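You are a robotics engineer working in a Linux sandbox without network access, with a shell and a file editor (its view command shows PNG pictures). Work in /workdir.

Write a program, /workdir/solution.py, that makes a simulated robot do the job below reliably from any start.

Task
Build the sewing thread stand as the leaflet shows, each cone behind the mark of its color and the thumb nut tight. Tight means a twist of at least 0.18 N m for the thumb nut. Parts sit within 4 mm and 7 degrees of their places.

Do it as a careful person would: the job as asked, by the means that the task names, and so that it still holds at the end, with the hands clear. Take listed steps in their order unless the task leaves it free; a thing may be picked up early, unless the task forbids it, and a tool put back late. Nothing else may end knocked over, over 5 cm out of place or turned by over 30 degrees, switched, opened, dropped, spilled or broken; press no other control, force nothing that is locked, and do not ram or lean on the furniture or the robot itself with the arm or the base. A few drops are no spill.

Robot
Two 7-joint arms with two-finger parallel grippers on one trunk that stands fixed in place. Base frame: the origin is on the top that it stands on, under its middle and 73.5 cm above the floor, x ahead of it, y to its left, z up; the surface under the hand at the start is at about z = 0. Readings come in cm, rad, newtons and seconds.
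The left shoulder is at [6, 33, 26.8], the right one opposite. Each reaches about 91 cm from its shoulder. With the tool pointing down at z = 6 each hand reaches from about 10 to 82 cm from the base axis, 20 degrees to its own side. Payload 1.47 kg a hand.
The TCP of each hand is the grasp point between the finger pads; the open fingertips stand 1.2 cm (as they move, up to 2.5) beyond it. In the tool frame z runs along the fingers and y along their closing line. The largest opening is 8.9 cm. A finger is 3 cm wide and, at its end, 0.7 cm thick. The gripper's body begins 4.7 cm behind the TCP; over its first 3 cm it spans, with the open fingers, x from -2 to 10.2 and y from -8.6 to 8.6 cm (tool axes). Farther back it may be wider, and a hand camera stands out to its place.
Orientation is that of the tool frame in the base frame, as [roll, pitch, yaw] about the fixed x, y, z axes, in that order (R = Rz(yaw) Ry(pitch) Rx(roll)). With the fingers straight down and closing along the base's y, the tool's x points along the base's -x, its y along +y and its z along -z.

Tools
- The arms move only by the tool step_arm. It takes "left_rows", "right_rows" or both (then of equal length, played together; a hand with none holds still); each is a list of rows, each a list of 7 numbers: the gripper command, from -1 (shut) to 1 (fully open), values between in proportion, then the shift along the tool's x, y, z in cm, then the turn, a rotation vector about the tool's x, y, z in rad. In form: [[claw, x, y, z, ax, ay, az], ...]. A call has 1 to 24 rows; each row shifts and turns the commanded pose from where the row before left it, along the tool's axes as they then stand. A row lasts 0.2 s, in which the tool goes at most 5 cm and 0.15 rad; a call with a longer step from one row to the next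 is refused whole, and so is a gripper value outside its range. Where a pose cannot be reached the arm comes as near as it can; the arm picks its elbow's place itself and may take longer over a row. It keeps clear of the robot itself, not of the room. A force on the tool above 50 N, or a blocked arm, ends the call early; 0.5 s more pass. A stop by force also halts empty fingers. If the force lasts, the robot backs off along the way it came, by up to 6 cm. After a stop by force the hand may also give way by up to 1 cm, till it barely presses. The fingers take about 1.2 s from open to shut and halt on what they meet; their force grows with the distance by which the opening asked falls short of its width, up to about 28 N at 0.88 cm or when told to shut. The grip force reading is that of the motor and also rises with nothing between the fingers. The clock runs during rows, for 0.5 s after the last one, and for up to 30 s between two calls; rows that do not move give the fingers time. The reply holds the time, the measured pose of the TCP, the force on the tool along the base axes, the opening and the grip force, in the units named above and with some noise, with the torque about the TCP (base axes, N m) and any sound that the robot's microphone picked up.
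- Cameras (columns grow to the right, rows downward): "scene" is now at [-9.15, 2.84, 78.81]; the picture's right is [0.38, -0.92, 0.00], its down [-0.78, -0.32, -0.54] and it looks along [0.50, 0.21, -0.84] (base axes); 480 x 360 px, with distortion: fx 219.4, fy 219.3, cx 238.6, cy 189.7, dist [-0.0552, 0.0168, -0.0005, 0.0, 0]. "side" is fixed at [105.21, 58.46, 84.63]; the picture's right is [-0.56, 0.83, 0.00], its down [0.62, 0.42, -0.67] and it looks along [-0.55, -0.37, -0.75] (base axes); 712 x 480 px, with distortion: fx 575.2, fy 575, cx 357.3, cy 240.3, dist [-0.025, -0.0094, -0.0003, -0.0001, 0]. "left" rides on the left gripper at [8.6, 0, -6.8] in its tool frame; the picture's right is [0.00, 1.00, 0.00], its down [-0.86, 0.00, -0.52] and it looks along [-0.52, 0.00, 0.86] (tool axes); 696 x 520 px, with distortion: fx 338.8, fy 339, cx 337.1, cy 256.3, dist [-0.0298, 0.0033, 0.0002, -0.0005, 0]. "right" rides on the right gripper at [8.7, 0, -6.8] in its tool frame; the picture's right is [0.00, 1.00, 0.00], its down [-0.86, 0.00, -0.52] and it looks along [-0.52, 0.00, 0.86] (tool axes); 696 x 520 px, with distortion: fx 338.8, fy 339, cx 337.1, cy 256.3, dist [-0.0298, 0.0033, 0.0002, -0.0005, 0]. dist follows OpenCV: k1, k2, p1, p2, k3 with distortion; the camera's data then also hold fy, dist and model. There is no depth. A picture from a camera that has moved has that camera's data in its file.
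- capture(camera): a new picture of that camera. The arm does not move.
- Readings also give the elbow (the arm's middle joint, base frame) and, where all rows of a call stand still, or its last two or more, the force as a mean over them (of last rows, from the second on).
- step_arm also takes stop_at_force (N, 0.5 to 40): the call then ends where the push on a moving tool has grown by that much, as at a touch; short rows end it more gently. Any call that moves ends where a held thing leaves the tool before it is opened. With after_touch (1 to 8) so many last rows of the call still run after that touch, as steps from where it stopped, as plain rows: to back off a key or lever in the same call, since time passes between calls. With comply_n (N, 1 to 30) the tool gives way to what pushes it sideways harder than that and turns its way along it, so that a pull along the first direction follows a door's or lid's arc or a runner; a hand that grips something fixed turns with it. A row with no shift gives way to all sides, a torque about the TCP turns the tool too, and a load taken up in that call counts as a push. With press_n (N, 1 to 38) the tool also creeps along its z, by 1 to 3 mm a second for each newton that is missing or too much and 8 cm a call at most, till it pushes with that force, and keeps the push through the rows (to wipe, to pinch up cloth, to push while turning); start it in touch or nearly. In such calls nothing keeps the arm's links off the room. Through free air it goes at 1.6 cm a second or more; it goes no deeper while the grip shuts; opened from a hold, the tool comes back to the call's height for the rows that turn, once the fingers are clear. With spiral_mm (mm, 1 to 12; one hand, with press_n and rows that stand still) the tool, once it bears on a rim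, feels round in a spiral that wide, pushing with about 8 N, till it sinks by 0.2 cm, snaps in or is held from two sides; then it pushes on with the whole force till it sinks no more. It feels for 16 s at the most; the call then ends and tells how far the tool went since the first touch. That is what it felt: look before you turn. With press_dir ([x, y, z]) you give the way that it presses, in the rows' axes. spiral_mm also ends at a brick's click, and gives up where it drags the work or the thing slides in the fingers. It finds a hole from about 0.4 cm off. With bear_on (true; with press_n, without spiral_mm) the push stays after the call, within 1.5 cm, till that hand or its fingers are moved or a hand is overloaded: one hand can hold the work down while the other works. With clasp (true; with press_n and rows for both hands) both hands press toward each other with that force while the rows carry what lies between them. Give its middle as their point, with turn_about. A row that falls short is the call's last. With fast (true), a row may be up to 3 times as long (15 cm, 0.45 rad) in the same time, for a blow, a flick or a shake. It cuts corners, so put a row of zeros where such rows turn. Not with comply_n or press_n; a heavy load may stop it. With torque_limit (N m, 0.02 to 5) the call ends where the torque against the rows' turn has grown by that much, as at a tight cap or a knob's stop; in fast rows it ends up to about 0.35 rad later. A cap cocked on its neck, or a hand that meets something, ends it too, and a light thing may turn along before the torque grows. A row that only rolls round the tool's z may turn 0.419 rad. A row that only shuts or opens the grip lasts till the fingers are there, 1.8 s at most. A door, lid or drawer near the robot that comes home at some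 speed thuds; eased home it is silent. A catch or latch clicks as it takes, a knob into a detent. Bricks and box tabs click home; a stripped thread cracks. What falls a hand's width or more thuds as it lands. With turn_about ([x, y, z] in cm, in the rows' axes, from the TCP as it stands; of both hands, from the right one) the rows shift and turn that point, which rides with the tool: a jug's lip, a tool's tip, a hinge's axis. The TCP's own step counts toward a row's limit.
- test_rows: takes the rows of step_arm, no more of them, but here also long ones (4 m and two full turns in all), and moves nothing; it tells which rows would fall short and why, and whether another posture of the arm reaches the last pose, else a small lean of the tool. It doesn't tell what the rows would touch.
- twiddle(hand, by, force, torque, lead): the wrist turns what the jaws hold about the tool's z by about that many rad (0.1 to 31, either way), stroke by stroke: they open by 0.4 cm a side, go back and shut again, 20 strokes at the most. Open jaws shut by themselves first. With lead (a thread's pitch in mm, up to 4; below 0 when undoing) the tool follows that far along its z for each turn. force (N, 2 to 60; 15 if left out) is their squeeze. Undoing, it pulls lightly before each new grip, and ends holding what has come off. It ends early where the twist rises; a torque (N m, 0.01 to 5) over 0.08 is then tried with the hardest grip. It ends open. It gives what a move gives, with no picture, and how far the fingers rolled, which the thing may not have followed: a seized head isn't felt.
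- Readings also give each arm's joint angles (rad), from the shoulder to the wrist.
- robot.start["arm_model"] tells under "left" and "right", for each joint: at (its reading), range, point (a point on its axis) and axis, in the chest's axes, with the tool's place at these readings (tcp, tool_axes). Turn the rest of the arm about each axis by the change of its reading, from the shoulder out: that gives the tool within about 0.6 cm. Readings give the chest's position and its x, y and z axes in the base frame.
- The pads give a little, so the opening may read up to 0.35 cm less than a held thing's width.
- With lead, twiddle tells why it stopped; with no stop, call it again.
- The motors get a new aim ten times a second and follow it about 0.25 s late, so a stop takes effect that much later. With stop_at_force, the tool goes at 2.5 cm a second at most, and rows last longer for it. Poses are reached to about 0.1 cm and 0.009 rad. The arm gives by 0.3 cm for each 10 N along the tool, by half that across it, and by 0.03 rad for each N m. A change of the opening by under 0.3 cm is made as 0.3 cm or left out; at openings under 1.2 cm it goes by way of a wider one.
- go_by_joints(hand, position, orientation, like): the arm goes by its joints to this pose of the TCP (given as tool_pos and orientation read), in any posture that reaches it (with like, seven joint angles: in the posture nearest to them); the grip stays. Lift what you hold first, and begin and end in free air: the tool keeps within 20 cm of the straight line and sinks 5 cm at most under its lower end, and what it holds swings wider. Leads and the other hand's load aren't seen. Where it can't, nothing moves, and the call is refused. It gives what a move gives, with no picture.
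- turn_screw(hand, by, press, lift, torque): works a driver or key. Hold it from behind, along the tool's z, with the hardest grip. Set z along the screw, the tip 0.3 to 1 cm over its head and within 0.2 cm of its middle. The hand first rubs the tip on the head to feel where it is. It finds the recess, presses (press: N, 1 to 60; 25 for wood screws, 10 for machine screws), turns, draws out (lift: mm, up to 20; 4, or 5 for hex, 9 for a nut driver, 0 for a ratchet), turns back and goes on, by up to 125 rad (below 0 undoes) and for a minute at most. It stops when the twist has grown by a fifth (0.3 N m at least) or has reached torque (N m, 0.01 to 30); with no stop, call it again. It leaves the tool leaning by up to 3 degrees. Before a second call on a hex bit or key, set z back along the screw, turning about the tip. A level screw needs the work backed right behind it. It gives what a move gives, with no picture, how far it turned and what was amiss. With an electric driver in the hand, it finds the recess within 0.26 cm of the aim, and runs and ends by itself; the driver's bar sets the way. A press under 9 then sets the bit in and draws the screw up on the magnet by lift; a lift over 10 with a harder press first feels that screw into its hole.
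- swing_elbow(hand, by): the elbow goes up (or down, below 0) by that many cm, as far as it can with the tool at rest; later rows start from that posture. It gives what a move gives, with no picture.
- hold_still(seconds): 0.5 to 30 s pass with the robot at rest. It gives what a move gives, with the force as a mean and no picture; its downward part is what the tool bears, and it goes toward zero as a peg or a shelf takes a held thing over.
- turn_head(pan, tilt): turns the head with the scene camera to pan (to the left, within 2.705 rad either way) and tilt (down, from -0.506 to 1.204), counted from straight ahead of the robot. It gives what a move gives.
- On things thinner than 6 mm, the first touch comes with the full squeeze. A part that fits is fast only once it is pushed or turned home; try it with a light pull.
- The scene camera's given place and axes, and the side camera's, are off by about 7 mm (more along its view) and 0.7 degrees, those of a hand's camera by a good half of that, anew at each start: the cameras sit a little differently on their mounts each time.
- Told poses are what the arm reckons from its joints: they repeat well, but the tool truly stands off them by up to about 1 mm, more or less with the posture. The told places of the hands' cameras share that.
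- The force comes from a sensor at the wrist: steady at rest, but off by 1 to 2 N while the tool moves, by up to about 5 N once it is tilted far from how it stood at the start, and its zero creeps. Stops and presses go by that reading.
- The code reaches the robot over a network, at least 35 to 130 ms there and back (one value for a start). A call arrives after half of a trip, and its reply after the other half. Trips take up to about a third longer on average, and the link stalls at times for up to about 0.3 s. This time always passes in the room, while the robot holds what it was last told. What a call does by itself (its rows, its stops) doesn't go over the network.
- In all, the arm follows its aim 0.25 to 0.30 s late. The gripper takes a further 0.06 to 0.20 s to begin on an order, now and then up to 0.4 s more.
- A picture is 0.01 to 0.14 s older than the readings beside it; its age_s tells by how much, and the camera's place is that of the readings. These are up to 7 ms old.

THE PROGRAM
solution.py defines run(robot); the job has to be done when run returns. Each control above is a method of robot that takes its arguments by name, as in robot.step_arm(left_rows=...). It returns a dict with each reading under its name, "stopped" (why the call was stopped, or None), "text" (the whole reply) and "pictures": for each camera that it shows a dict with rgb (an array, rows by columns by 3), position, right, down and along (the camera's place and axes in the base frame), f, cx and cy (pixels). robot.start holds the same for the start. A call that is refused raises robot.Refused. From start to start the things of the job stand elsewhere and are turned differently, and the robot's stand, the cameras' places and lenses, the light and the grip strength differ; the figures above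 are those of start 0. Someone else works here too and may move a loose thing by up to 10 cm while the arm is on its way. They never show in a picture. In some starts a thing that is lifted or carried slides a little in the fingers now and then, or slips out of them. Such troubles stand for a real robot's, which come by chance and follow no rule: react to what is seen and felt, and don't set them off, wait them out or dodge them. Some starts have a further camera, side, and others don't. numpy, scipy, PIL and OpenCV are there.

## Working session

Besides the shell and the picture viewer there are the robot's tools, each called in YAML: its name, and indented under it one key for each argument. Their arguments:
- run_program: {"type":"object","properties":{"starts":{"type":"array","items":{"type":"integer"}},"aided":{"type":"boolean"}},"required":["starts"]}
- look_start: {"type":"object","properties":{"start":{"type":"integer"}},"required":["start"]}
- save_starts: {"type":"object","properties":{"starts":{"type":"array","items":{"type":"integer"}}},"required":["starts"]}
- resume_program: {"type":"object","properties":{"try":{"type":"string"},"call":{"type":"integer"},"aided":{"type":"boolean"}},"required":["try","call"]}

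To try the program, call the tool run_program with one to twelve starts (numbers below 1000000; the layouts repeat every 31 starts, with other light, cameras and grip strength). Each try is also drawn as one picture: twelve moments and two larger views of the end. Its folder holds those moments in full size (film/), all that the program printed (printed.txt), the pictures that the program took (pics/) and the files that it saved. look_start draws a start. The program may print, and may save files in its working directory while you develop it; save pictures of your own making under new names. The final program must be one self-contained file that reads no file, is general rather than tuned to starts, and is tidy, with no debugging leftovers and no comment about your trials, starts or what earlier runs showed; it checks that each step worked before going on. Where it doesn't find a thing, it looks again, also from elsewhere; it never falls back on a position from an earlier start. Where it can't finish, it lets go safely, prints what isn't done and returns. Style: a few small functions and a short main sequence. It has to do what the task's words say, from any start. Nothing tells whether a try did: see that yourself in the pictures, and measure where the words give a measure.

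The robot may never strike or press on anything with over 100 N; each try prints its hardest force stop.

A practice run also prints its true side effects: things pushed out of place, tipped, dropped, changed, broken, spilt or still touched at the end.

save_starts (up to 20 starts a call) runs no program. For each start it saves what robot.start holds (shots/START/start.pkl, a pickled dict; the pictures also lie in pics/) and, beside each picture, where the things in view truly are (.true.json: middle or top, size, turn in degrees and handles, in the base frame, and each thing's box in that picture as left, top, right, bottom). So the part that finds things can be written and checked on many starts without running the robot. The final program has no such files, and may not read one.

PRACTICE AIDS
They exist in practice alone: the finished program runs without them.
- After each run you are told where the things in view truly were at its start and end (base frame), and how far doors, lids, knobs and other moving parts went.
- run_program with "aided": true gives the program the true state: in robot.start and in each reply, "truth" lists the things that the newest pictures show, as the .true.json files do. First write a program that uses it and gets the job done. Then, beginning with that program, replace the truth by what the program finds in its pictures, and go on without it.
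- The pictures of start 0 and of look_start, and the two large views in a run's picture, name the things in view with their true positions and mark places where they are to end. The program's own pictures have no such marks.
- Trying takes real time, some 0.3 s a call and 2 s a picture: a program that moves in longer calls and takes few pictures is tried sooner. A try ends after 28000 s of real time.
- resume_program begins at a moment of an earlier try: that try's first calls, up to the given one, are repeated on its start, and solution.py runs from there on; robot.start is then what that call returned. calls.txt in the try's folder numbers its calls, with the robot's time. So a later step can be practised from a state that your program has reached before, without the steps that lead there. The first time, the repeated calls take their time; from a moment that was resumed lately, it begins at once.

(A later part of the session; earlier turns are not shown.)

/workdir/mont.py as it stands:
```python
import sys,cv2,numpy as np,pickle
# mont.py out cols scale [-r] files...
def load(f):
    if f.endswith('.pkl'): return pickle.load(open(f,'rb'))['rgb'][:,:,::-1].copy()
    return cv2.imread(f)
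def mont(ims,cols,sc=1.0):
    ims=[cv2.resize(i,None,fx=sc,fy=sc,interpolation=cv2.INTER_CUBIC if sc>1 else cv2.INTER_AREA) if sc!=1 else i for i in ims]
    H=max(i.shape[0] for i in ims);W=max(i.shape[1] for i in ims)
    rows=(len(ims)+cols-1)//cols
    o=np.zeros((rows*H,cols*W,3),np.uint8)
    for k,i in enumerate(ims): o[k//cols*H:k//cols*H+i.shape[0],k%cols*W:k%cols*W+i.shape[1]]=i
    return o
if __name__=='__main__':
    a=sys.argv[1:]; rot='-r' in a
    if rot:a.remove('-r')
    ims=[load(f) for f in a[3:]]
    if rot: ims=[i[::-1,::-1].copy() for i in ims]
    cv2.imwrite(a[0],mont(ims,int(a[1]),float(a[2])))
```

```bash
cd /workdir && cat src/h_handle.py src/i_steps.py src/z_debug.py
```

```text
# ------------------------------------------------------ taking and putting

def go_to(bench, pose):
    travel(bench.arm, plan_route(bench.arm, pose, bench.around(bench.arm.held)))


def sight(bench, view, thing, slack):
    """Correct a thing's pose from a close view; tells whether it is there."""
    search, others = SEARCHES[thing.name], bench.around(thing)
    pose = locate(thing.shape, [view], thing.pose, np.array(slack) * np.sign(search.slack), others)
    found = support(thing.shape, pose, [view], others) > 0.8 * search.least
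    if found:
        thing.pose = pose
    return found


def reach_for(bench, thing, grasp, opening):
    """Bring the open fingers round a thing, looking at it before and on arrival."""
    arm = bench.arm
    arm.grip(opening)
    go_to(bench, backed_off(thing.pose @ grasp))
    if not sight(bench, arm.look(), thing, (0.22, 0.22, 0.12, 0.02, 0.02, 0.02)):
        raise Lost(f"the {thing.name} is no longer where it was")
    goal = thing.pose @ grasp
    arm.slide(goal, pace=0.5, force=8)
    if norm((arm.pose - goal)[:3, 3]) > 0.4:
        raise Setback(f"the hand did not get to the {thing.name}")
    if not sight(bench, arm.look(), thing, (0.12, 0.12, 0.08, 0.01, 0.01, 0.02)):
        raise Lost(f"the {thing.name} is not between the fingers")


def take(bench, thing, plan):
    arm, grip = bench.arm, plan.grip
    thing.pose = thing.pose @ plan.heading
    reach_for(bench, thing, plan.grasp, plan.opening)
    bench.grip, bench.taken_from = grip, thing.pose
    if grip.bite is not None and grip.bite < 0.3:
        arm.slide(arm.pose @ shift(z=0.35), pace=0.1, force=3)
    arm.grip(0)
    closed = arm.gap
    if abs(closed - grip.width) > 0.45:
        raise Setback(f"the fingers did not close on the {thing.name}")
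    arm.hold(thing, between_pads(inv(arm.pose) @ thing.pose, inv(plan.grasp)))
    lift_clear(bench)
    if arm.gap < closed - 0.2:
        lower_to(arm, bench.taken_from, 0.25, 4)
        let_go(arm)
        raise Setback(f"the {thing.name} slid in the fingers as it was lifted")


def between_pads(seen, planned):
    """Flat pads keep of a part's offset from the planned grasp only what lies in their plane."""
    return frame(step_of(seen @ inv(planned)) * [1, 0, 1, 0, 1, 0]) @ planned


def lift_clear(bench):
    """Lift the held part straight up till it is clear of everything."""
    arm, thing = bench.arm, bench.arm.held
    for rise in np.arange(0.0, 12.0):
        if np.isfinite(crowding(apply(shift(z=rise) @ thing.pose, thing.shape.skin), 1.0, bench.around(thing))):
            break
    if arm.slide(shift(z=rise + 0.5) @ arm.pose, pace=0.6, force=15):
        let_go(arm)
        raise Setback(f"the {thing.name} did not come up")


def check_grip(bench, view):
    """Measure how the part now sits in the fingers; its weight may have drawn it down or turned it."""
    arm, thing = bench.arm, bench.arm.held
    others, across = bench.around(thing), arm.pose[:3, 1]
    pads = pose_from((arm.pose @ shift(z=fingertip(arm.gap) - 0.8))[:3, 3], [np.cross(across, [0, 0, 1]), across, [0, 0, 1]])
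    guesses = [(0.0, (0.04, 0.02, 0.04, 0.004, 0.008, 0.004), 0.0), (0.0, (0.1, 0.03, 0.2, 0.005, 0.05, 0.005), 0.05)]
    guesses += [(drop, (0.2, 0.03, 0.4, 0.005, 0.15, 0.005), 0.1) for drop in (0.0, 0.5, 1.0, 1.5, 2.0, 2.5)]
    fits = []
    for drop, slack, doubt in guesses:
        pose = locate(thing.shape, [view], shift(z=-drop) @ thing.pose, slack, others, pads)
        fits.append((support(thing.shape, pose, [view], others) - doubt, pose))
    quality, pose = max(fits, key=lambda fit: fit[0])
    if quality < 0.7 * SEARCHES[thing.name].least:
        raise Setback(f"the {thing.name} is not seen in the hand")
    arm.hold(thing, inv(arm.pose) @ pose)


def centre_on(arm, pose):
    """Bring the held part to a pose, its underside as exactly as the arm can."""
    if arm.slide(pose @ inv(arm.in_hand), pace=0.5, force=6):
        raise Setback(f"the {arm.held.name} bumped into something")
    for _ in range(2):
        error = (pose - arm.held.pose)[:2, 3]
        if norm(error) < 0.05:
            break
        arm.slide(shift(*0.7 * error) @ arm.pose)


def height_over(arm, pose):
    return (arm.held.pose - pose)[2, 3]


def lower_to(arm, pose, pace, force):
    """Lower the held part till it touches; tells how far it stays above `pose`."""
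    arm.slide(shift(*(pose - arm.held.pose)[:3, 3] - [0, 0, 0.35]) @ arm.pose, pace, force)
    return height_over(arm, pose)


def let_go(arm):
    """Open the fingers and draw the hand back."""
    arm.held = None
    arm.grip(arm.gap + 1.4)
    if arm.slide(backed_off(arm.pose), pace=0.5, force=10):
        raise Setback("the hand caught on something")


def hover_by(bench, goal):
    """Carry the held part to beside its goal; gives the pose to put it there in."""
    arm, thing = bench.arm, bench.arm.held
    plan, _ = plan_put(arm, thing, bench.grip, inv(arm.in_hand), goal, bench.around(thing))
    if plan is None:
        raise Setback(f"no way to put the {thing.name} down")
    place, hover = plan
    go_to(bench, hover)
    return place


def set_down(bench, goal):
    arm = bench.arm
    place = hover_by(bench, goal)
    arm.slide(shift(z=goal.depth + 2.0) @ place @ inv(arm.in_hand), pace=0.5, force=6)
    lower_to(arm, place, 0.25, 4)
    let_go(arm)


def free_spots(bench, thing, away_from):
    """Three places on the board for a thing: roomy, near it and away from another thing."""
    spots = [bench.board.pose @ shift(x, y, BOARD_TOP) for x in range(-30, 31, 3) for y in range(-8, 9, 2)]
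    points = np.array([spot[:3, 3] for spot in spots])
    room = np.min([other.shape.distance(apply(inv(other.pose), points + [0, 0, 3 if other is bench.board else 0.7]))
                   * (2 if other is bench.board else 1) for other in bench.around(thing) if other.name != "table"], 0)
    merit = room.clip(None, 8) + 0.3 * norm(points - middle(away_from), axis=1).clip(None, 14) \
        - 0.05 * norm(points - middle(thing), axis=1)
    return [spots[k] for k in np.argsort(-merit)[:7:3]]


def aside(bench, thing, away_from, standing_up):
    """The goal of setting a thing down on a free spot, either so that it stands or in any way."""
    spots = free_spots(bench, thing, away_from)

    def places(grip):
        tilts = [turn(y=tilt) @ inv(grip.base) for tilt in grip.tilts]
        rests = [resting(thing.shape, tilt) for tilt in tilts if tilt[2, 2] > 0.7 or not standing_up]
        return [spot @ yaw @ rest for spot in spots for yaw in ROUND[::2] for rest in rests]

    return Goal(places, 0.0)


def set_aside(bench, thing, away_from):
    """Move a thing to a free spot, standing if that can be; tells whether there was a way."""
    for goal in (aside(bench, thing, away_from, standing_up) for standing_up in (True, False)):
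        plan = plan_carry(bench.arm, thing, goal, bench.things)
        if plan:
            take(bench, thing, plan)
            set_down(bench, goal)
            return True
    return False


def put_away(bench):
    """Get the held part out of the hand: onto a free spot, or else back where it came from."""
    arm, thing = bench.arm, bench.arm.held
    goals = [aside(bench, thing, thing, standing_up) for standing_up in (True, False)]
    for goal in goals:
        if plan_put(arm, thing, bench.grip, inv(arm.in_hand), goal, bench.around(thing))[0]:
            return set_down(bench, goal)
    return set_down(bench, Goal(lambda grip: [bench.taken_from], 2.5))


# -------------------------------------------------------------------- steps

THREAD_PITCH, TIGHT = 1.25, 0.25
MOST_SETBACKS = 24
HOPS = [np.zeros(6)] * 2 + [np.array([r * np.sin(a), r * np.cos(a), 0, 0, 0, 0.025 * np.sin(3 * a)])
                            for r, n in ((0.13, 5), (0.24, 5)) for a in np.arange(n) * 2.5 + 5 * r]


@dataclass(eq=False)
class Step:
    """A part of the stand and its place on the foot, or on the part of an earlier step."""
    name: str
    place: np.ndarray
    onto: "Step" = None
    colour: str = ""

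    def __str__(self):
        return f"{self.colour} {self.name}".strip()

    @property
    def level(self):
        """The height of the place over the foot's underside."""
        return self.place[2, 3] + (self.onto.level if self.onto else 0)

    def takes(self, part):
        return (part.name, part.colour) == (self.name, self.colour)


def leaflet_steps(marks):
    """The parts in the leaflet's order; of three alike, the middle one first."""
    mast = Step("mast", shift(0, SOCKET_Y, PLATE_TOP))
    spindles = {marks[k]: Step("spindle", shift(BOSSES[k], 0, PLATE_TOP)) for k in (1, 0, 2)}
    holders = [Step("holder", shift(z=1.4), spindle) for spindle in spindles.values()]
    cones = [Step("cone", shift(z=1.9), spindle, colour) for colour, spindle in spindles.items()]
    guide = Step("guide", shift(z=SADDLE_FLOOR), mast)
    return [mast, *spindles.values(), *holders, *cones, guide, Step("nut", shift(z=1.5), guide)]


def place_of(bench, step, above=0.0):
    """The part's pose at its place, or on its way there; mast and spindles stand loose and may lean."""
    foot = bench.foot.pose
    pose = upright(bench.fitted.get(step.onto, bench.foot).pose @ step.place @ shift(z=above), foot)
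    return pose @ shift(z=step.level + above - (inv(foot) @ pose)[2, 3])


def is_seated(bench, step, pose):
    offset = inv(place_of(bench, step)) @ pose
    turned = min(norm(step_of(offset @ heading)[3:]) for heading in KINDS[step.name].turns)
    if len(KINDS[step.name].turns) > 2:
        turned = np.arccos(min(1, abs(offset[2, 2]) if step.name == "spindle" else offset[2, 2]))
    x, y, z = (offset @ shift(z=SEARCHES[step.name].shape.height / 2))[:3, 3]
    z -= SEARCHES[step.name].shape.height / 2
    return np.hypot(x, y) < 0.4 and -0.35 - 0.7 * (step.name == "nut") < z < 0.33 and turned < np.radians(7)


def is_gone(bench, step, views):
    """Whether the views show that a fitted part is no longer in its place."""
    thing = bench.fitted[step]
    others = bench.around(thing)
    if not is_in_sight(thing.shape, thing.pose, views, others):
        return False
    pose = locate(thing.shape, views, thing.pose, (0.1, 0.1, 0.1, 0.02, 0.02, 0), others)
    return support(thing.shape, pose, views, others) < 0.5 * SEARCHES[thing.name].least \
        or not is_seated(bench, step, pose)


def check_fitted(bench, views):
    """Follow the foot, and count as loose again what has left its place on it."""
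    if not follow_foot(bench, views):
        for foot in find("foot", 1, views, [bench.leaflet]):
            bench.move_foot(foot.pose)
    for step in reversed(list(bench.fitted)):
        if is_gone(bench, step, views):
            bench.loose.append(bench.fitted.pop(step))


def check_loose(bench, views):
    """Keep the loose parts that are still about where they were, or where they may have landed."""
    held, step = bench.arm.held, next_step(bench)
    guesses = [(part.name, part.pose) for part in bench.loose if part is not held]
    if step and not held:
        guesses += [(step.name, place_of(bench, step, above)) for above in (0, 0.7, KINDS[step.name].depth)]
    bench.loose = [held] if held else []
    for name in COUNTS:
        fits = [fit_to(views, name, pose, bench.things) for kind, pose in guesses if kind == name]
        bench.loose += pick(fits, bench.missing(name), SEARCHES[name].least)


def survey(bench):
    """Look the bench over again; where a part is missing, once more from other places."""
    if not bench.arm.held:
        bench.arm.grip(FULL_GAP)
    for scatter in (0, 8):
        views = overview(bench, scatter)
        find_furniture(bench, views)
        check_fitted(bench, views)
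        check_loose(bench, views)
        for name in [name for name in COUNTS for _ in range(bench.missing(name))]:
            bench.loose += hunt(bench, name, views)
        colour_cones(bench, views)
        if not any(map(bench.missing, COUNTS)):
            return


def next_step(bench):
    return next((step for step in bench.steps if step not in bench.fitted), None)


def goal_of(bench, step):
    turns = [heading for heading in KINDS[step.name].turns if heading[2, 2] > 0]
    return Goal(lambda grip: [place_of(bench, step) @ heading for heading in turns], KINDS[step.name].depth)


def take_part(bench, step):
    """Take the nearest part for a step. Where it cannot be put in directly, make room and look again."""
    place, goal = place_of(bench, step), goal_of(bench, step)
    parts = sorted(filter(step.takes, bench.loose), key=lambda part: norm(middle(part) - place[:3, 3]))
    for part in parts:
        plan = plan_carry(bench.arm, part, goal, bench.things)
        if plan:
            return take(bench, part, plan)
        if make_room(bench, part, goal):
            raise Setback(f"the {step} could not be taken as it lay, so room was made")
    raise Lost(f"the {step} cannot be reached" if parts else f"no {step} was found")


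def make_room(bench, part, goal):
    """Set aside a neighbour that is in the hand's way, or else the part itself; tells whether it did."""
    near = sorted((thing for thing in bench.loose if thing is not part),
                  key=lambda thing: norm(middle(thing) - middle(part)))[:2]
    for neighbour in near:
        if plan_carry(bench.arm, part, goal, bench.around(neighbour)) and set_aside(bench, neighbour, part):
            return True
    return set_aside(bench, part, part) or any(
        norm(middle(neighbour) - middle(part)) < 9 and set_aside(bench, neighbour, part) for neighbour in near)


def take_aim(bench, step):
    """Look at the held part and at what it goes on; tells whether that was seen."""
    view, post = bench.arm.look(), bench.fitted.get(step.onto)
    check_grip(bench, view)
    foot_seen = step.name not in ("guide", "nut") and follow_foot(bench, [view])
    if not post:
        return foot_seen
    wobble = (0.1, 0.1, 0.05, 0.01, 0.01, 0.03) if post.name == "guide" else (0.04, 0.04, 0.01, 0.025, 0.025, 0.05)
    return sight(bench, view, post, wobble)


def seat(bench, step, heading):
    """Thread the held part in and lower it home; where it lands on a rim, look again and hop aside."""
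    arm, kind = bench.arm, KINDS[step.name]
    centre_on(arm, place_of(bench, step, kind.depth + 1.0) @ heading)
    for hop in HOPS:
        entry = place_of(bench, step, kind.depth) @ heading @ frame(hop)
        place = place_of(bench, step) @ heading @ frame(hop / 2)
        if height_over(arm, entry) > -0.24:
            centre_on(arm, shift(z=0.35) @ entry)
            lower_to(arm, shift(z=-0.4) @ entry, 0.12, 4)
        else:
            centre_on(arm, shift(z=height_over(arm, place)) @ place)
        if height_over(arm, entry) < -0.24 and lower_to(arm, place, 0.25, 6) < kind.play:
            return
        arm.slide(shift(z=0.45) @ arm.pose)
        take_aim(bench, step)
    raise Setback(f"the {step} did not go in")


def put_in(bench, step):
    """Fit a part to the stand and see that it sits in its place."""
    arm = bench.arm
    if arm.held and not step.takes(arm.held):
        put_away(bench)
    if not arm.held:
        take_part(bench, step)
    part = arm.held
    heading = inv(place_of(bench, step)) @ hover_by(bench, goal_of(bench, step))
    if not take_aim(bench, step):
        raise Lost(f"the place of the {step} is not seen")
    seat(bench, step, heading)
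    let_go(arm)
    if not (sight(bench, arm.look(), part, (0.1, 0.1, 0.1, 0.04, 0.04, 0.03)) and is_seated(bench, step, part.pose)):
        raise Lost(f"the {step} does not sit in its place")
    return part


def fit(bench, step):
    """Do one step; a part that slipped out over its place may be home already."""
    home = [part for part in filter(step.takes, bench.loose)
            if part is not bench.arm.held and is_seated(bench, step, part.pose)]
    part = home[0] if home else put_in(bench, step)
    if part.pose[2, 2] < 0:
        part.pose = part.pose @ flipped(part.shape)
    bench.loose.remove(part)
    bench.fitted[step] = part


def tighten(bench, step):
    """Turn the thumb nut down till it is tight on the guide arm."""
    arm, nut, grip = bench.arm, bench.fitted[step], KINDS["nut"].grips[0]
    nut.pose, grasp = upright(nut.pose, bench.foot.pose), grasp_pose(grip, 0)
    heading, _ = plan_take(arm, nut, grasp, grip.width + 2.0, bench.around(nut))
    if heading is None:
        raise Setback("the thumb nut cannot be reached from above")
    reach_for(bench, nut, heading @ grasp, grip.width + 2.0)
    arm.slide(upright(nut.pose, bench.foot.pose) @ heading @ grasp, pace=0.3, force=8)
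    for _ in range(4):
        arm.order("twiddle", hand=arm.side, by=31, lead=THREAD_PITCH, torque=TIGHT)
        if "rose to the torque" in arm.state["text"]:
            break
    else:
        raise Setback("the thumb nut does not get tight")
    let_go(arm)
    if not sight(bench, arm.look(), nut, (0.15, 0.15, 0.6, 0.02, 0.02, 0)):
        raise Lost("the thumb nut is not seen on the stand")
    if (inv(place_of(bench, step.onto)) @ nut.pose)[2, 3] > GUIDE.height + 0.35:
        raise Setback("the thumb nut is not down on the guide arm")


def inspect(bench):
    """Look the finished stand over."""
    views = views_of_foot(bench, 36, 3)
    if not follow_foot(bench, views) or any(is_gone(bench, step, views) for step in bench.fitted):
        raise Lost("a part has left its place")


def build(bench):
    """Do what is still to do, in the leaflet's order."""
    if not bench.steps:
        bench.steps = leaflet_steps(get_ready(bench))
    while next_step(bench):
        fit(bench, next_step(bench))
    tighten(bench, bench.steps[-1])
    inspect(bench)


def recover(bench, setback):
    """After a setback: get the hand clear, set a part down for a new grip, and look everything over."""
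    arm = bench.arm
    if arm.held:
        lift_clear(bench)
        if bench.grip.tilts and not isinstance(setback, Lost):
            put_away(bench)
    elif np.isinf(hand_crowding([arm.pose], FULL_GAP, bench.around(None))):
        let_go(arm)
    if bench.steps:
        survey(bench)


def give_up(bench):
    """Put down what the hand holds, get it clear and say what is not done."""
    arm = bench.arm
    for move in (lambda: arm.held and put_away(bench),
                 lambda: arm.held and lower_to(arm, shift(*arm.held.pose[:2, 3]), 0.5, 4),
                 lambda: let_go(arm)):
        try:
            move()
        except Setback as setback:
            print(f"While letting go: {setback}.")
    missing = [f"the {step} is not fitted" for step in bench.steps if step not in bench.fitted]
    print("Not done:", "; ".join(missing + ["the stand is not known to be tight and whole."]))


def run(robot):
    bench, setback = Bench(robot), None
    for _ in range(MOST_SETBACKS):
        try:
            if setback:
                recover(bench, setback)
            build(bench)
            print("The thread stand is built and its thumb nut is tight.")
            return
        except Setback as error:
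            setback = error
            print(f"Setback: {error}.")
    give_up(bench)


# ======== debug layer (dev builds only)
import pickle as _pk, time as _tm, builtins as _bi, traceback as _tb, re as _re
np.set_printoptions(precision=2, suppress=True, linewidth=200)
_log = open("log.txt", "w"); _S = {"n": 0, "truth": [], "calls": 0, "bench": None, "short": []}
def _p(*a):
    b = _S["bench"]; _bi.print("[%d %.0fs]" % (_S["calls"], b.arm.state["time_s"] if b else 0), *a, file=_log, flush=True)
def print(*a):
    _p("PRINT", *a); _bi.print("[%d]" % _S["calls"], *a)
class _Rob:
    def __init__(s, r): s.r = r; s.start = r.start; s.Refused = r.Refused
    def __getattr__(s, k):
        def f(**kw):
            _S["calls"] += 1
            o = getattr(s.r, k)(**kw)
            if "truth" in o and k == "capture": _S["truth"] = o["truth"]
            ex = [l for l in o["text"].split("\n") if not _re.match(r"(time_s|left_|right_|chest|head|left joints|right joints)", l) and l.strip() and k != "capture" and not l.startswith("truth")]
            if o.get("stopped") or k == "twiddle" or any("sound" in l or "heard" in l for l in ex): _p("   ", k, "F", o.get("left_ft_force"), "gap", o.get("left_finger_gap"), "|".join(ex)[:400])
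            return o
        return f
def _true(t):
    key = {"cone": "mini", "board": "parts board"}.get(t.name, t.name); c = middle(t)
    if t.name == "foot": c = (t.pose @ shift(0, -2.07, 1.8))[:3, 3]
    T = [x for x in _S["truth"] if key in x["name"]]
    if not T: return ""
    x = min(T, key=lambda x: norm(c - x["centre"])); return "err(mm) %s tilt %.1f/%s" % (((c - x["centre"]) * 10).round(1), tilt_between(t.pose, np.eye(4)), x["tilt"])
_look = Arm.look
def _l(self):
    cap = {}
    global View
    V0 = View
    def V(p, *a): cap["p"] = p; return V0(p, *a)
    View = V
    try: v = _look(self)
    finally: View = V0
    _S["n"] += 1; v.n = _S["n"]; p = dict(cap["p"]); p["rgb"] = cv2.imencode(".png", p["rgb"])[1]
    b = _S["bench"]
    _pk.dump(dict(p=p, tool=v.tool, mount=v.mount, gap=self.gap, truth=_S["truth"], held=self.held and b.things.index(self.held), things=[(t.name, t.pose, t.colour) for t in b.things]), open("v%03d.pkl" % v.n, "wb"))
    return v
Arm.look = _l
def _wrap(name, after=None, before=None):
    f = globals()[name]
    def g(*a, **k):
        if before: before(*a, **k)
        t0 = _tm.process_time(); r = f(*a, **k)
        if after: after(r, *a, **k)
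        if _tm.process_time() - t0 > 15 and name in ("find", "plan_carry", "hunt"): _p("slow", name, _tm.process_time() - t0)
        return r
    globals()[name] = g
_sup = support
def support(*a, **k):
    _S["sup"] = _sup(*a, **k); return _S["sup"]
def _b(bench, view, thing, *a): _S["was"] = thing.pose
_wrap("sight", lambda r, bench, view, thing, *a: _p("  sight v%d" % view.n, thing.name, r, "sup %.2f" % _S["sup"], "moved", step_of(inv(_S["was"]) @ thing.pose) * [10, 10, 10, 57, 57, 57], _true(thing)), _b)
_wrap("follow_foot", lambda r, bench, views: _p("  foot v%d" % views[0].n, r, "sup %.2f" % _S["sup"], "moved", step_of(inv(_S["was"]) @ bench.foot.pose) * [10, 10, 10, 57, 57, 57], _true(bench.foot)), lambda bench, views: _S.update(was=bench.foot.pose))
_wrap("find", lambda r, name, count, views, known, *a: _p("  find", name, count, [(t.pose[:3, 3].round(1).tolist(), round(tilt_between(t.pose, np.eye(4))), round(_sup(t.shape, t.pose, views, known), 2)) for t in r]))
_wrap("calibrate_on_foot", lambda r, bench, views, g: _p("  calib", step_of(bench.arm.mount).round(3).tolist(), _true(bench.foot), np.array([_sup(FOOT, bench.foot.pose, [v]) for v in views])))
_wrap("lower_to", lambda r, arm, *a: _p("  lower %.2f" % r, "F", arm.state[arm.side + "_ft_force"], "gap", arm.gap))
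_wrap("centre_on", lambda r, arm, pose: _p("  centre", (pose - arm.held.pose)[:3, 3] * 10, _S["calls"] - _S["c0"]), lambda arm, pose: _S.update(c0=_S["calls"]))
_wrap("take", lambda r, bench, *a: _p("  taken gap", bench.arm.gap), lambda bench, t, p: _p("TAKE left", t.name, t.colour, t.pose[:3, 3], "grip %d open %.1f hand %.0f tilt %.0f lean %.0f head %.0f" % ([g is p.grip for g in KINDS[t.name].grips].index(True), p.opening, 180 - tilt_between(t.pose @ p.heading @ p.grasp, np.eye(4)), tilt_between(t.pose, np.eye(4)), np.degrees(np.arctan2(p.grasp[2, 0], -p.grasp[2, 2])), np.degrees(np.arctan2(*(t.pose @ p.heading @ p.grasp)[[1, 0], 0])))))
_wrap("hover_by", lambda r, bench, goal: _p("PUT", bench.arm.held.name, r[:3, 3], "tilt %.0f hand %.0f" % (tilt_between(r, np.eye(4)), 180 - tilt_between(bench.arm.pose, np.eye(4)))))
_wrap("hunt", lambda r, bench, name, views: _p("HUNT", name, "v%d" % views[0].n, [(middle(t).round(1).tolist(), _true(t)) for t in r]))
def _ff(r, name, views, *a):
    _p("   fallen", name, "v%d" % views[0].n, [(middle(t).round(1).tolist(), round(tilt_between(t.pose, np.eye(4))), round(float(q), 2)) for t, q in sorted(r, key=lambda f: -f[1])[:4]])
_wrap("fit_fallen", _ff)
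_wrap("check_loose", lambda r, bench, views: _p("  loose v%d" % views[0].n, " ".join("%s%s" % (t.name[0], middle(t).round().astype(int).tolist()) for t in bench.loose), "missing", [n for n in COUNTS if bench.missing(n)]))
_wrap("plan_carry", lambda r, arm, t, goal, o: r is None and _p("   no plan", t.name, middle(t), "depth", goal.depth))
_wrap("check_grip", lambda r, bench, view: _p("  grip v%d" % view.n, "sup %.2f" % _sup(bench.arm.held.shape, bench.arm.held.pose, [view], bench.around(bench.arm.held)), "moved", step_of(inv(_S["was"]) @ bench.arm.held.pose) * [10, 10, 10, 57, 57, 57], _true(bench.arm.held)), lambda bench, view: _S.update(was=bench.arm.held.pose))
_wrap("is_gone", lambda r, bench, step, views: r and _p("  GONE", step, _S["sup"]))
_ca = Arm.carry
def _c(self, start, joints):
    _ca(self, start, joints); e = step_of(inv(self.pose) @ self.forward(joints)[0])
    if norm(e[:3]) > .6 or np.abs(self.joints - joints).max() > .8: _p("   carry off", e, self.joints - joints, self.forward(self.joints)[1][3] - self.forward(joints)[1][3])
Arm.carry = _c
_sw = Arm.swing
def _s(self, pose, joints):
    try: _sw(self, pose, joints)
    except Setback as e: _p("   swing failed", pose[:3, 3], joints, e); raise
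    e = step_of(inv(self.pose) @ pose)
    if norm(e[:3]) > .3 or np.abs(self.joints - joints).max() > .25: _p("   swing off", e, self.joints - joints)
Arm.swing = _s
_DROP = {}
#DROPS
_R = {"rows": None, "n": {}}
_lc = lift_clear
def lift_clear(bench):
    name = bench.arm.held.name; rng = _R.setdefault("rng", np.random.default_rng(int(abs(bench.arm.robot.start["pictures"]["left"]["rgb"].astype(int).sum())) + _DROP.get("seed", 0)))
    _R["rows"] = None
    p, most = _DROP.get(name, (0, 0))
    if _R["n"].get(name, 0) < most and rng.random() < p: _R["rows"] = int(rng.integers(3, 36))
    return _lc(bench)
_fo = Arm.follow
def _f(self, poses, force=None):
    if not self.held or _R["rows"] is None: return _fo(self, poses, force)
    k = _R["rows"]
    if k >= len(poses): _R["rows"] -= len(poses); return _fo(self, poses, force)
    _R["rows"] = None; name = self.held.name; _R["n"][name] = _R["n"].get(name, 0) + 1
    if k > 20: _fo(self, poses[:k - 5], force); poses = poses[k - 5:]; k = 5
    poses = poses[:k + 2]; claws = [-1.0] * k + [float(min(1, 2 * (self.gap + 0.9) / FULL_GAP - 1))] * 2
    rows = [[c, *step_of(inv(a) @ b).tolist()] for c, a, b in zip(claws, [self.pose, *poses], poses)]
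    self.order("step_arm", left_rows=rows + [[claws[-1], 0, 0, 0, 0, 0, 0]] * 2)
    _bi.print("[%d] TEST DROP" % _S["calls"], name, self.held.pose[:3, 3].round(0)); _p("TEST DROP", name, self.held.pose[:3, 3])
    self.grip(0); self.held = None; raise Lost("test drop")
Arm.follow = _f
_B = Bench.__init__
def _bi_(self, robot): _B(self, robot); _S["bench"] = self
Bench.__init__ = _bi_
_run = run
def run(robot):
    try: _run(_Rob(robot))
    except Exception: _p(_tb.format_exc()); _bi.print(_tb.format_exc()[-600:])
    _p("END cpu %.0f" % _tm.process_time())
```

```bash
cd /workdir && cat dev/t7.py dev/off.py dev/lg.sh; ls runs | tail -30; ls dev
```

```text
# in-hand fit on all logged held views
exec(open('/workdir/dev/off.py').read())
import types
KEY={'cone':'mini'}
def err(t,v):
    T=[x for x in v.truth if KEY.get(t.name,t.name) in x['name']]
    if not T: return None
    x=min(T,key=lambda x:norm(middle(t)-x['centre'])); return np.r_[(middle(t)-x['centre'])*10,tilt_between(t.pose,np.eye(4)),x['tilt']]
def held_views(pat):
    for d in sorted(glob.glob('/workdir/runs/'+pat)):
        for f in sorted(glob.glob(d+'/v*.pkl')):
            D=pickle.load(open(f,'rb'))
            if isinstance(D,dict) and D.get('held') and D['truth']: yield os.path.basename(d),int(f[-7:-4]),D
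if __name__=='__main__':
  for run,n,D in held_views(sys.argv[1]):
    v=vload(run,n); t=v.things[v.held]; e0=err(t,v)
    if e0 is None: continue
    arm=types.SimpleNamespace(held=t,pose=v.tool,gap=D['gap']); arm.hold=lambda th,ih:setattr(th,'pose',v.tool@ih)
    b=types.SimpleNamespace(arm=arm,around=lambda x:[o for o in v.things if o is not x]); p0=t.pose; t0=time.time()
    try: check_grip(b,v)
    except Setback as e: print(e)
    e1=err(t,v)
    if norm(e0[:3])>2.2 or norm(e1[:3])>2.2 or abs(e1[3]-e1[4])>2.5: print(run,n,t.name,'gap',D['gap'],'before',e0,'after',e1,'sup %.2f'%support(t.shape,t.pose,[v],b.around(t)),'%.1fs'%(time.time()-t0),flush=True)
import sys,glob,pickle,time,os
exec(''.join(open(f).read() for f in sorted(glob.glob('/workdir/src/[a-y]_*.py'))),globals())
np.set_printoptions(precision=2,suppress=True,linewidth=220)
def tool_of(st,h='left'):
    T=np.eye(4);T[:3,:3]=Rotation.from_euler('xyz',st[h+'_orientation']).as_matrix();T[:3,3]=st[h+'_tool_pos'];return T
def cam_of(p):
    T=np.eye(4);T[:3,:3]=Rotation.from_matrix(np.array([p['right'],p['down'],p['along']]).T).as_matrix();T[:3,3]=p['position'];return T
def load(f,mount=None):
    p=pickle.load(open(f,'rb'))
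    if 'left_orientation' not in p['st']:
        m=frame([8.63,0,-6.75,-.4265,-.4243,1.5297]); t=shift(.01,.1,.03)@cam_of(p)@inv(m); return View(p,t,m if mount is None else mount,8.88)
    t=tool_of(p['st'])
    return View(p,t,inv(t)@cam_of(p) if mount is None else mount,p['st']['left_finger_gap'])
def draw(v,things,k=1,others=True,crop=None):
    im=v.rgb.clip(0,255).astype(np.uint8)[:,:,::-1].copy(); o=np.zeros(2)
    if crop is not None:
        c=v.project(np.eye(4),np.array([crop[0]],float))[0]; r=crop[1]; o=np.rint(c-r)
        im=cv2.warpAffine(im,np.array([[1,0,-o[0]],[0,1,-o[1]]],float),(2*r,2*r))
    im=cv2.resize(im,None,fx=k,fy=k,interpolation=cv2.INTER_CUBIC)
    for t in things:
        w=v.visible_edges(t.shape,t.pose,[x for x in things if x is not t and x.name not in('board','leaflet')] if others else [])
        px,n=v.trace(t.shape,t.pose,w); c=v.closeness(t.shape,t.pose,w,1.5)>0
        for p,ok in zip(px,c): cv2.circle(im,tuple(np.rint(((p-o+.5)*k-.5)*16).astype(int)),16 if k>1.5 else 10,(0,255,0) if ok else (255,0,255),-1,cv2.LINE_AA,4)
    return im
sys.path.insert(0,'/workdir')
from mont import mont
SH=dict(table=TABLE,pillar=PILLAR,leaflet=LEAFLET,board=BOARD,foot=FOOT,**{k:SEARCHES[k].shape for k in KINDS})
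def vload(run,n):
    d=pickle.load(open('/workdir/runs/%s/v%03d.pkl'%(run,n),'rb')); p=dict(d['p']); p['rgb']=cv2.imdecode(p['rgb'],1)
    v=View(p,d['tool'],d['mount'],d['gap']); v.things=[Thing(a,SH[a],b,c) for a,b,c in d['things']]; v.truth=d['truth']; v.held=d['held']; v.n=n
    return v
#!/bin/sh
# lg.sh run from to
awk -v a=${2:-0} -v b=${3:-99999} '{n=substr($1,2)+0; if(n>=a&&n<=b) print}' runs/$1/log.txt | grep -v "force on the tool changed" | sed 's/np.float64//g; s/  */ /g' | cut -c1-${4:-170}
005_start0
006_start0
007_start0
008_start7
009_start7
010_start7
011_start0
011_start1
011_start11
011_start15
011_start22
011_start24
011_start26
011_start28
011_start3
011_start30
011_start4
011_start6
012_start0
012_start4
012_start6
012_start7
013_start0
013_start11
013_start15
013_start16
013_start20
013_start4
013_start6
013_start7
ba.py
cal.pkl
cam.py
col.py
dims.py
dims2.py
dims3.py
e1.py
e2.py
e3.py
e4.py
e5.py
e6.py
e7.py
e8.py
kin.py
lg.sh
m0.pkl
off.py
t1.py
t2.py
t3.py
t4.py
t5.py
t6.py
t7.py
t8.py
v.py
x_lib.py
z.py
```

```bash
cd /workdir && export OMP_NUM_THREADS=1 && time python dev/t7.py '013_start11' && cat dev/v.py dev/z.py
```

```text
013_start11 39 spindle gap 0.8 before [ 0.42 -0.42 -0.19  0.9   1.  ] after [ 0.01  3.44 -6.17  0.09  1.  ] sup 0.73 0.2s
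013_start11 43 spindle gap 0.8 before [ 3.2   3.27 -1.39  0.82  4.  ] after [1.06 0.71 1.93 5.28 4.  ] sup 0.71 0.2s
013_start11 51 holder gap 2.4 before [-0.49  0.67 -1.75  0.42  3.  ] after [-0.4   2.3  -2.15  0.78  3.  ] sup 0.83 0.3s
013_start11 79 cone gap 3.6 before [-0.62 -0.17 15.35  0.8   1.  ] after [-0.36 -0.56  0.13  0.77  1.  ] sup 0.96 0.4s
013_start11 94 guide gap 2.21 before [-0.63 -0.37  2.26  1.07  2.  ] after [-0.96 -0.26 -1.32  3.06  2.  ] sup 0.88 0.3s
# v.py [raw] cols run:n,n,.. run:n..
exec(open('/workdir/dev/off.py').read())
a=sys.argv[1:]; raw=a[0]=='raw'; a=a[raw:]; cols=int(a[0]); ims=[]
for s in a[1:]:
    run,ns=s.split(':')
    for n in ns.split(','):
        v=vload(run,int(n)); im=draw(v,[] if raw else v.things[4:]); cv2.putText(im,run+' v'+n,(5,15),0,.5,(0,0,255),1); ims.append(im)
while len(ims)%cols: ims.append(0*ims[0])
cv2.imwrite('/workdir/pics/v.png',np.vstack([np.hstack(ims[i:i+cols]) for i in range(0,len(ims),cols)]))
# z.py run:n:name[:r] ... zoomed crops at the true place (raw above, model below)
exec(open('/workdir/dev/off.py').read())
ims=[]
for s in sys.argv[1:]:
    run,n,name,*r=s.split(':'); r=int(r[0]) if r else 110
    v=vload(run,int(n)); t=min([t for t in v.things if t.name==name],key=lambda t:norm(middle(t)-v.tool[:3,3]))
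    others=[x for x in v.things if x is not t]
    T=[x for x in v.truth if {'cone':'mini'}.get(name,name) in x['name']]
    if T:
        x=min(T,key=lambda x:norm(middle(t)-x['centre'])); t.pose=shift(*(x['centre']-middle(t)))@t.pose
    print(s,support(t.shape,t.pose,[v],others),step_of(t.pose))
    ims.append(np.vstack([cv2.resize(draw(v,th,6,crop=(middle(t),r)),(500,500),interpolation=cv2.INTER_AREA) for th in ([],[t])]))
cv2.imwrite('/workdir/pics/z.png',np.hstack(ims))
real	0m6.098s
user	0m5.783s
sys	0m0.205s
```

```bash
cd /workdir && export OMP_NUM_THREADS=1 && python dev/z.py 013_start11:39:spindle:130 013_start11:43:spindle:130 013_start11:51:holder:90
```

```text
013_start11:39:spindle:130 0.375 [45.81 32.94  5.44 -0.01 -0.01 -1.5 ]
013_start11:43:spindle:130 0.19230769230769232 [54.89  7.44  5.84 -0.01  0.01  0.86]
013_start11:51:holder:90 0.36538461538461536 [53.91 32.49 12.3   0.   -0.01 -1.76]
```

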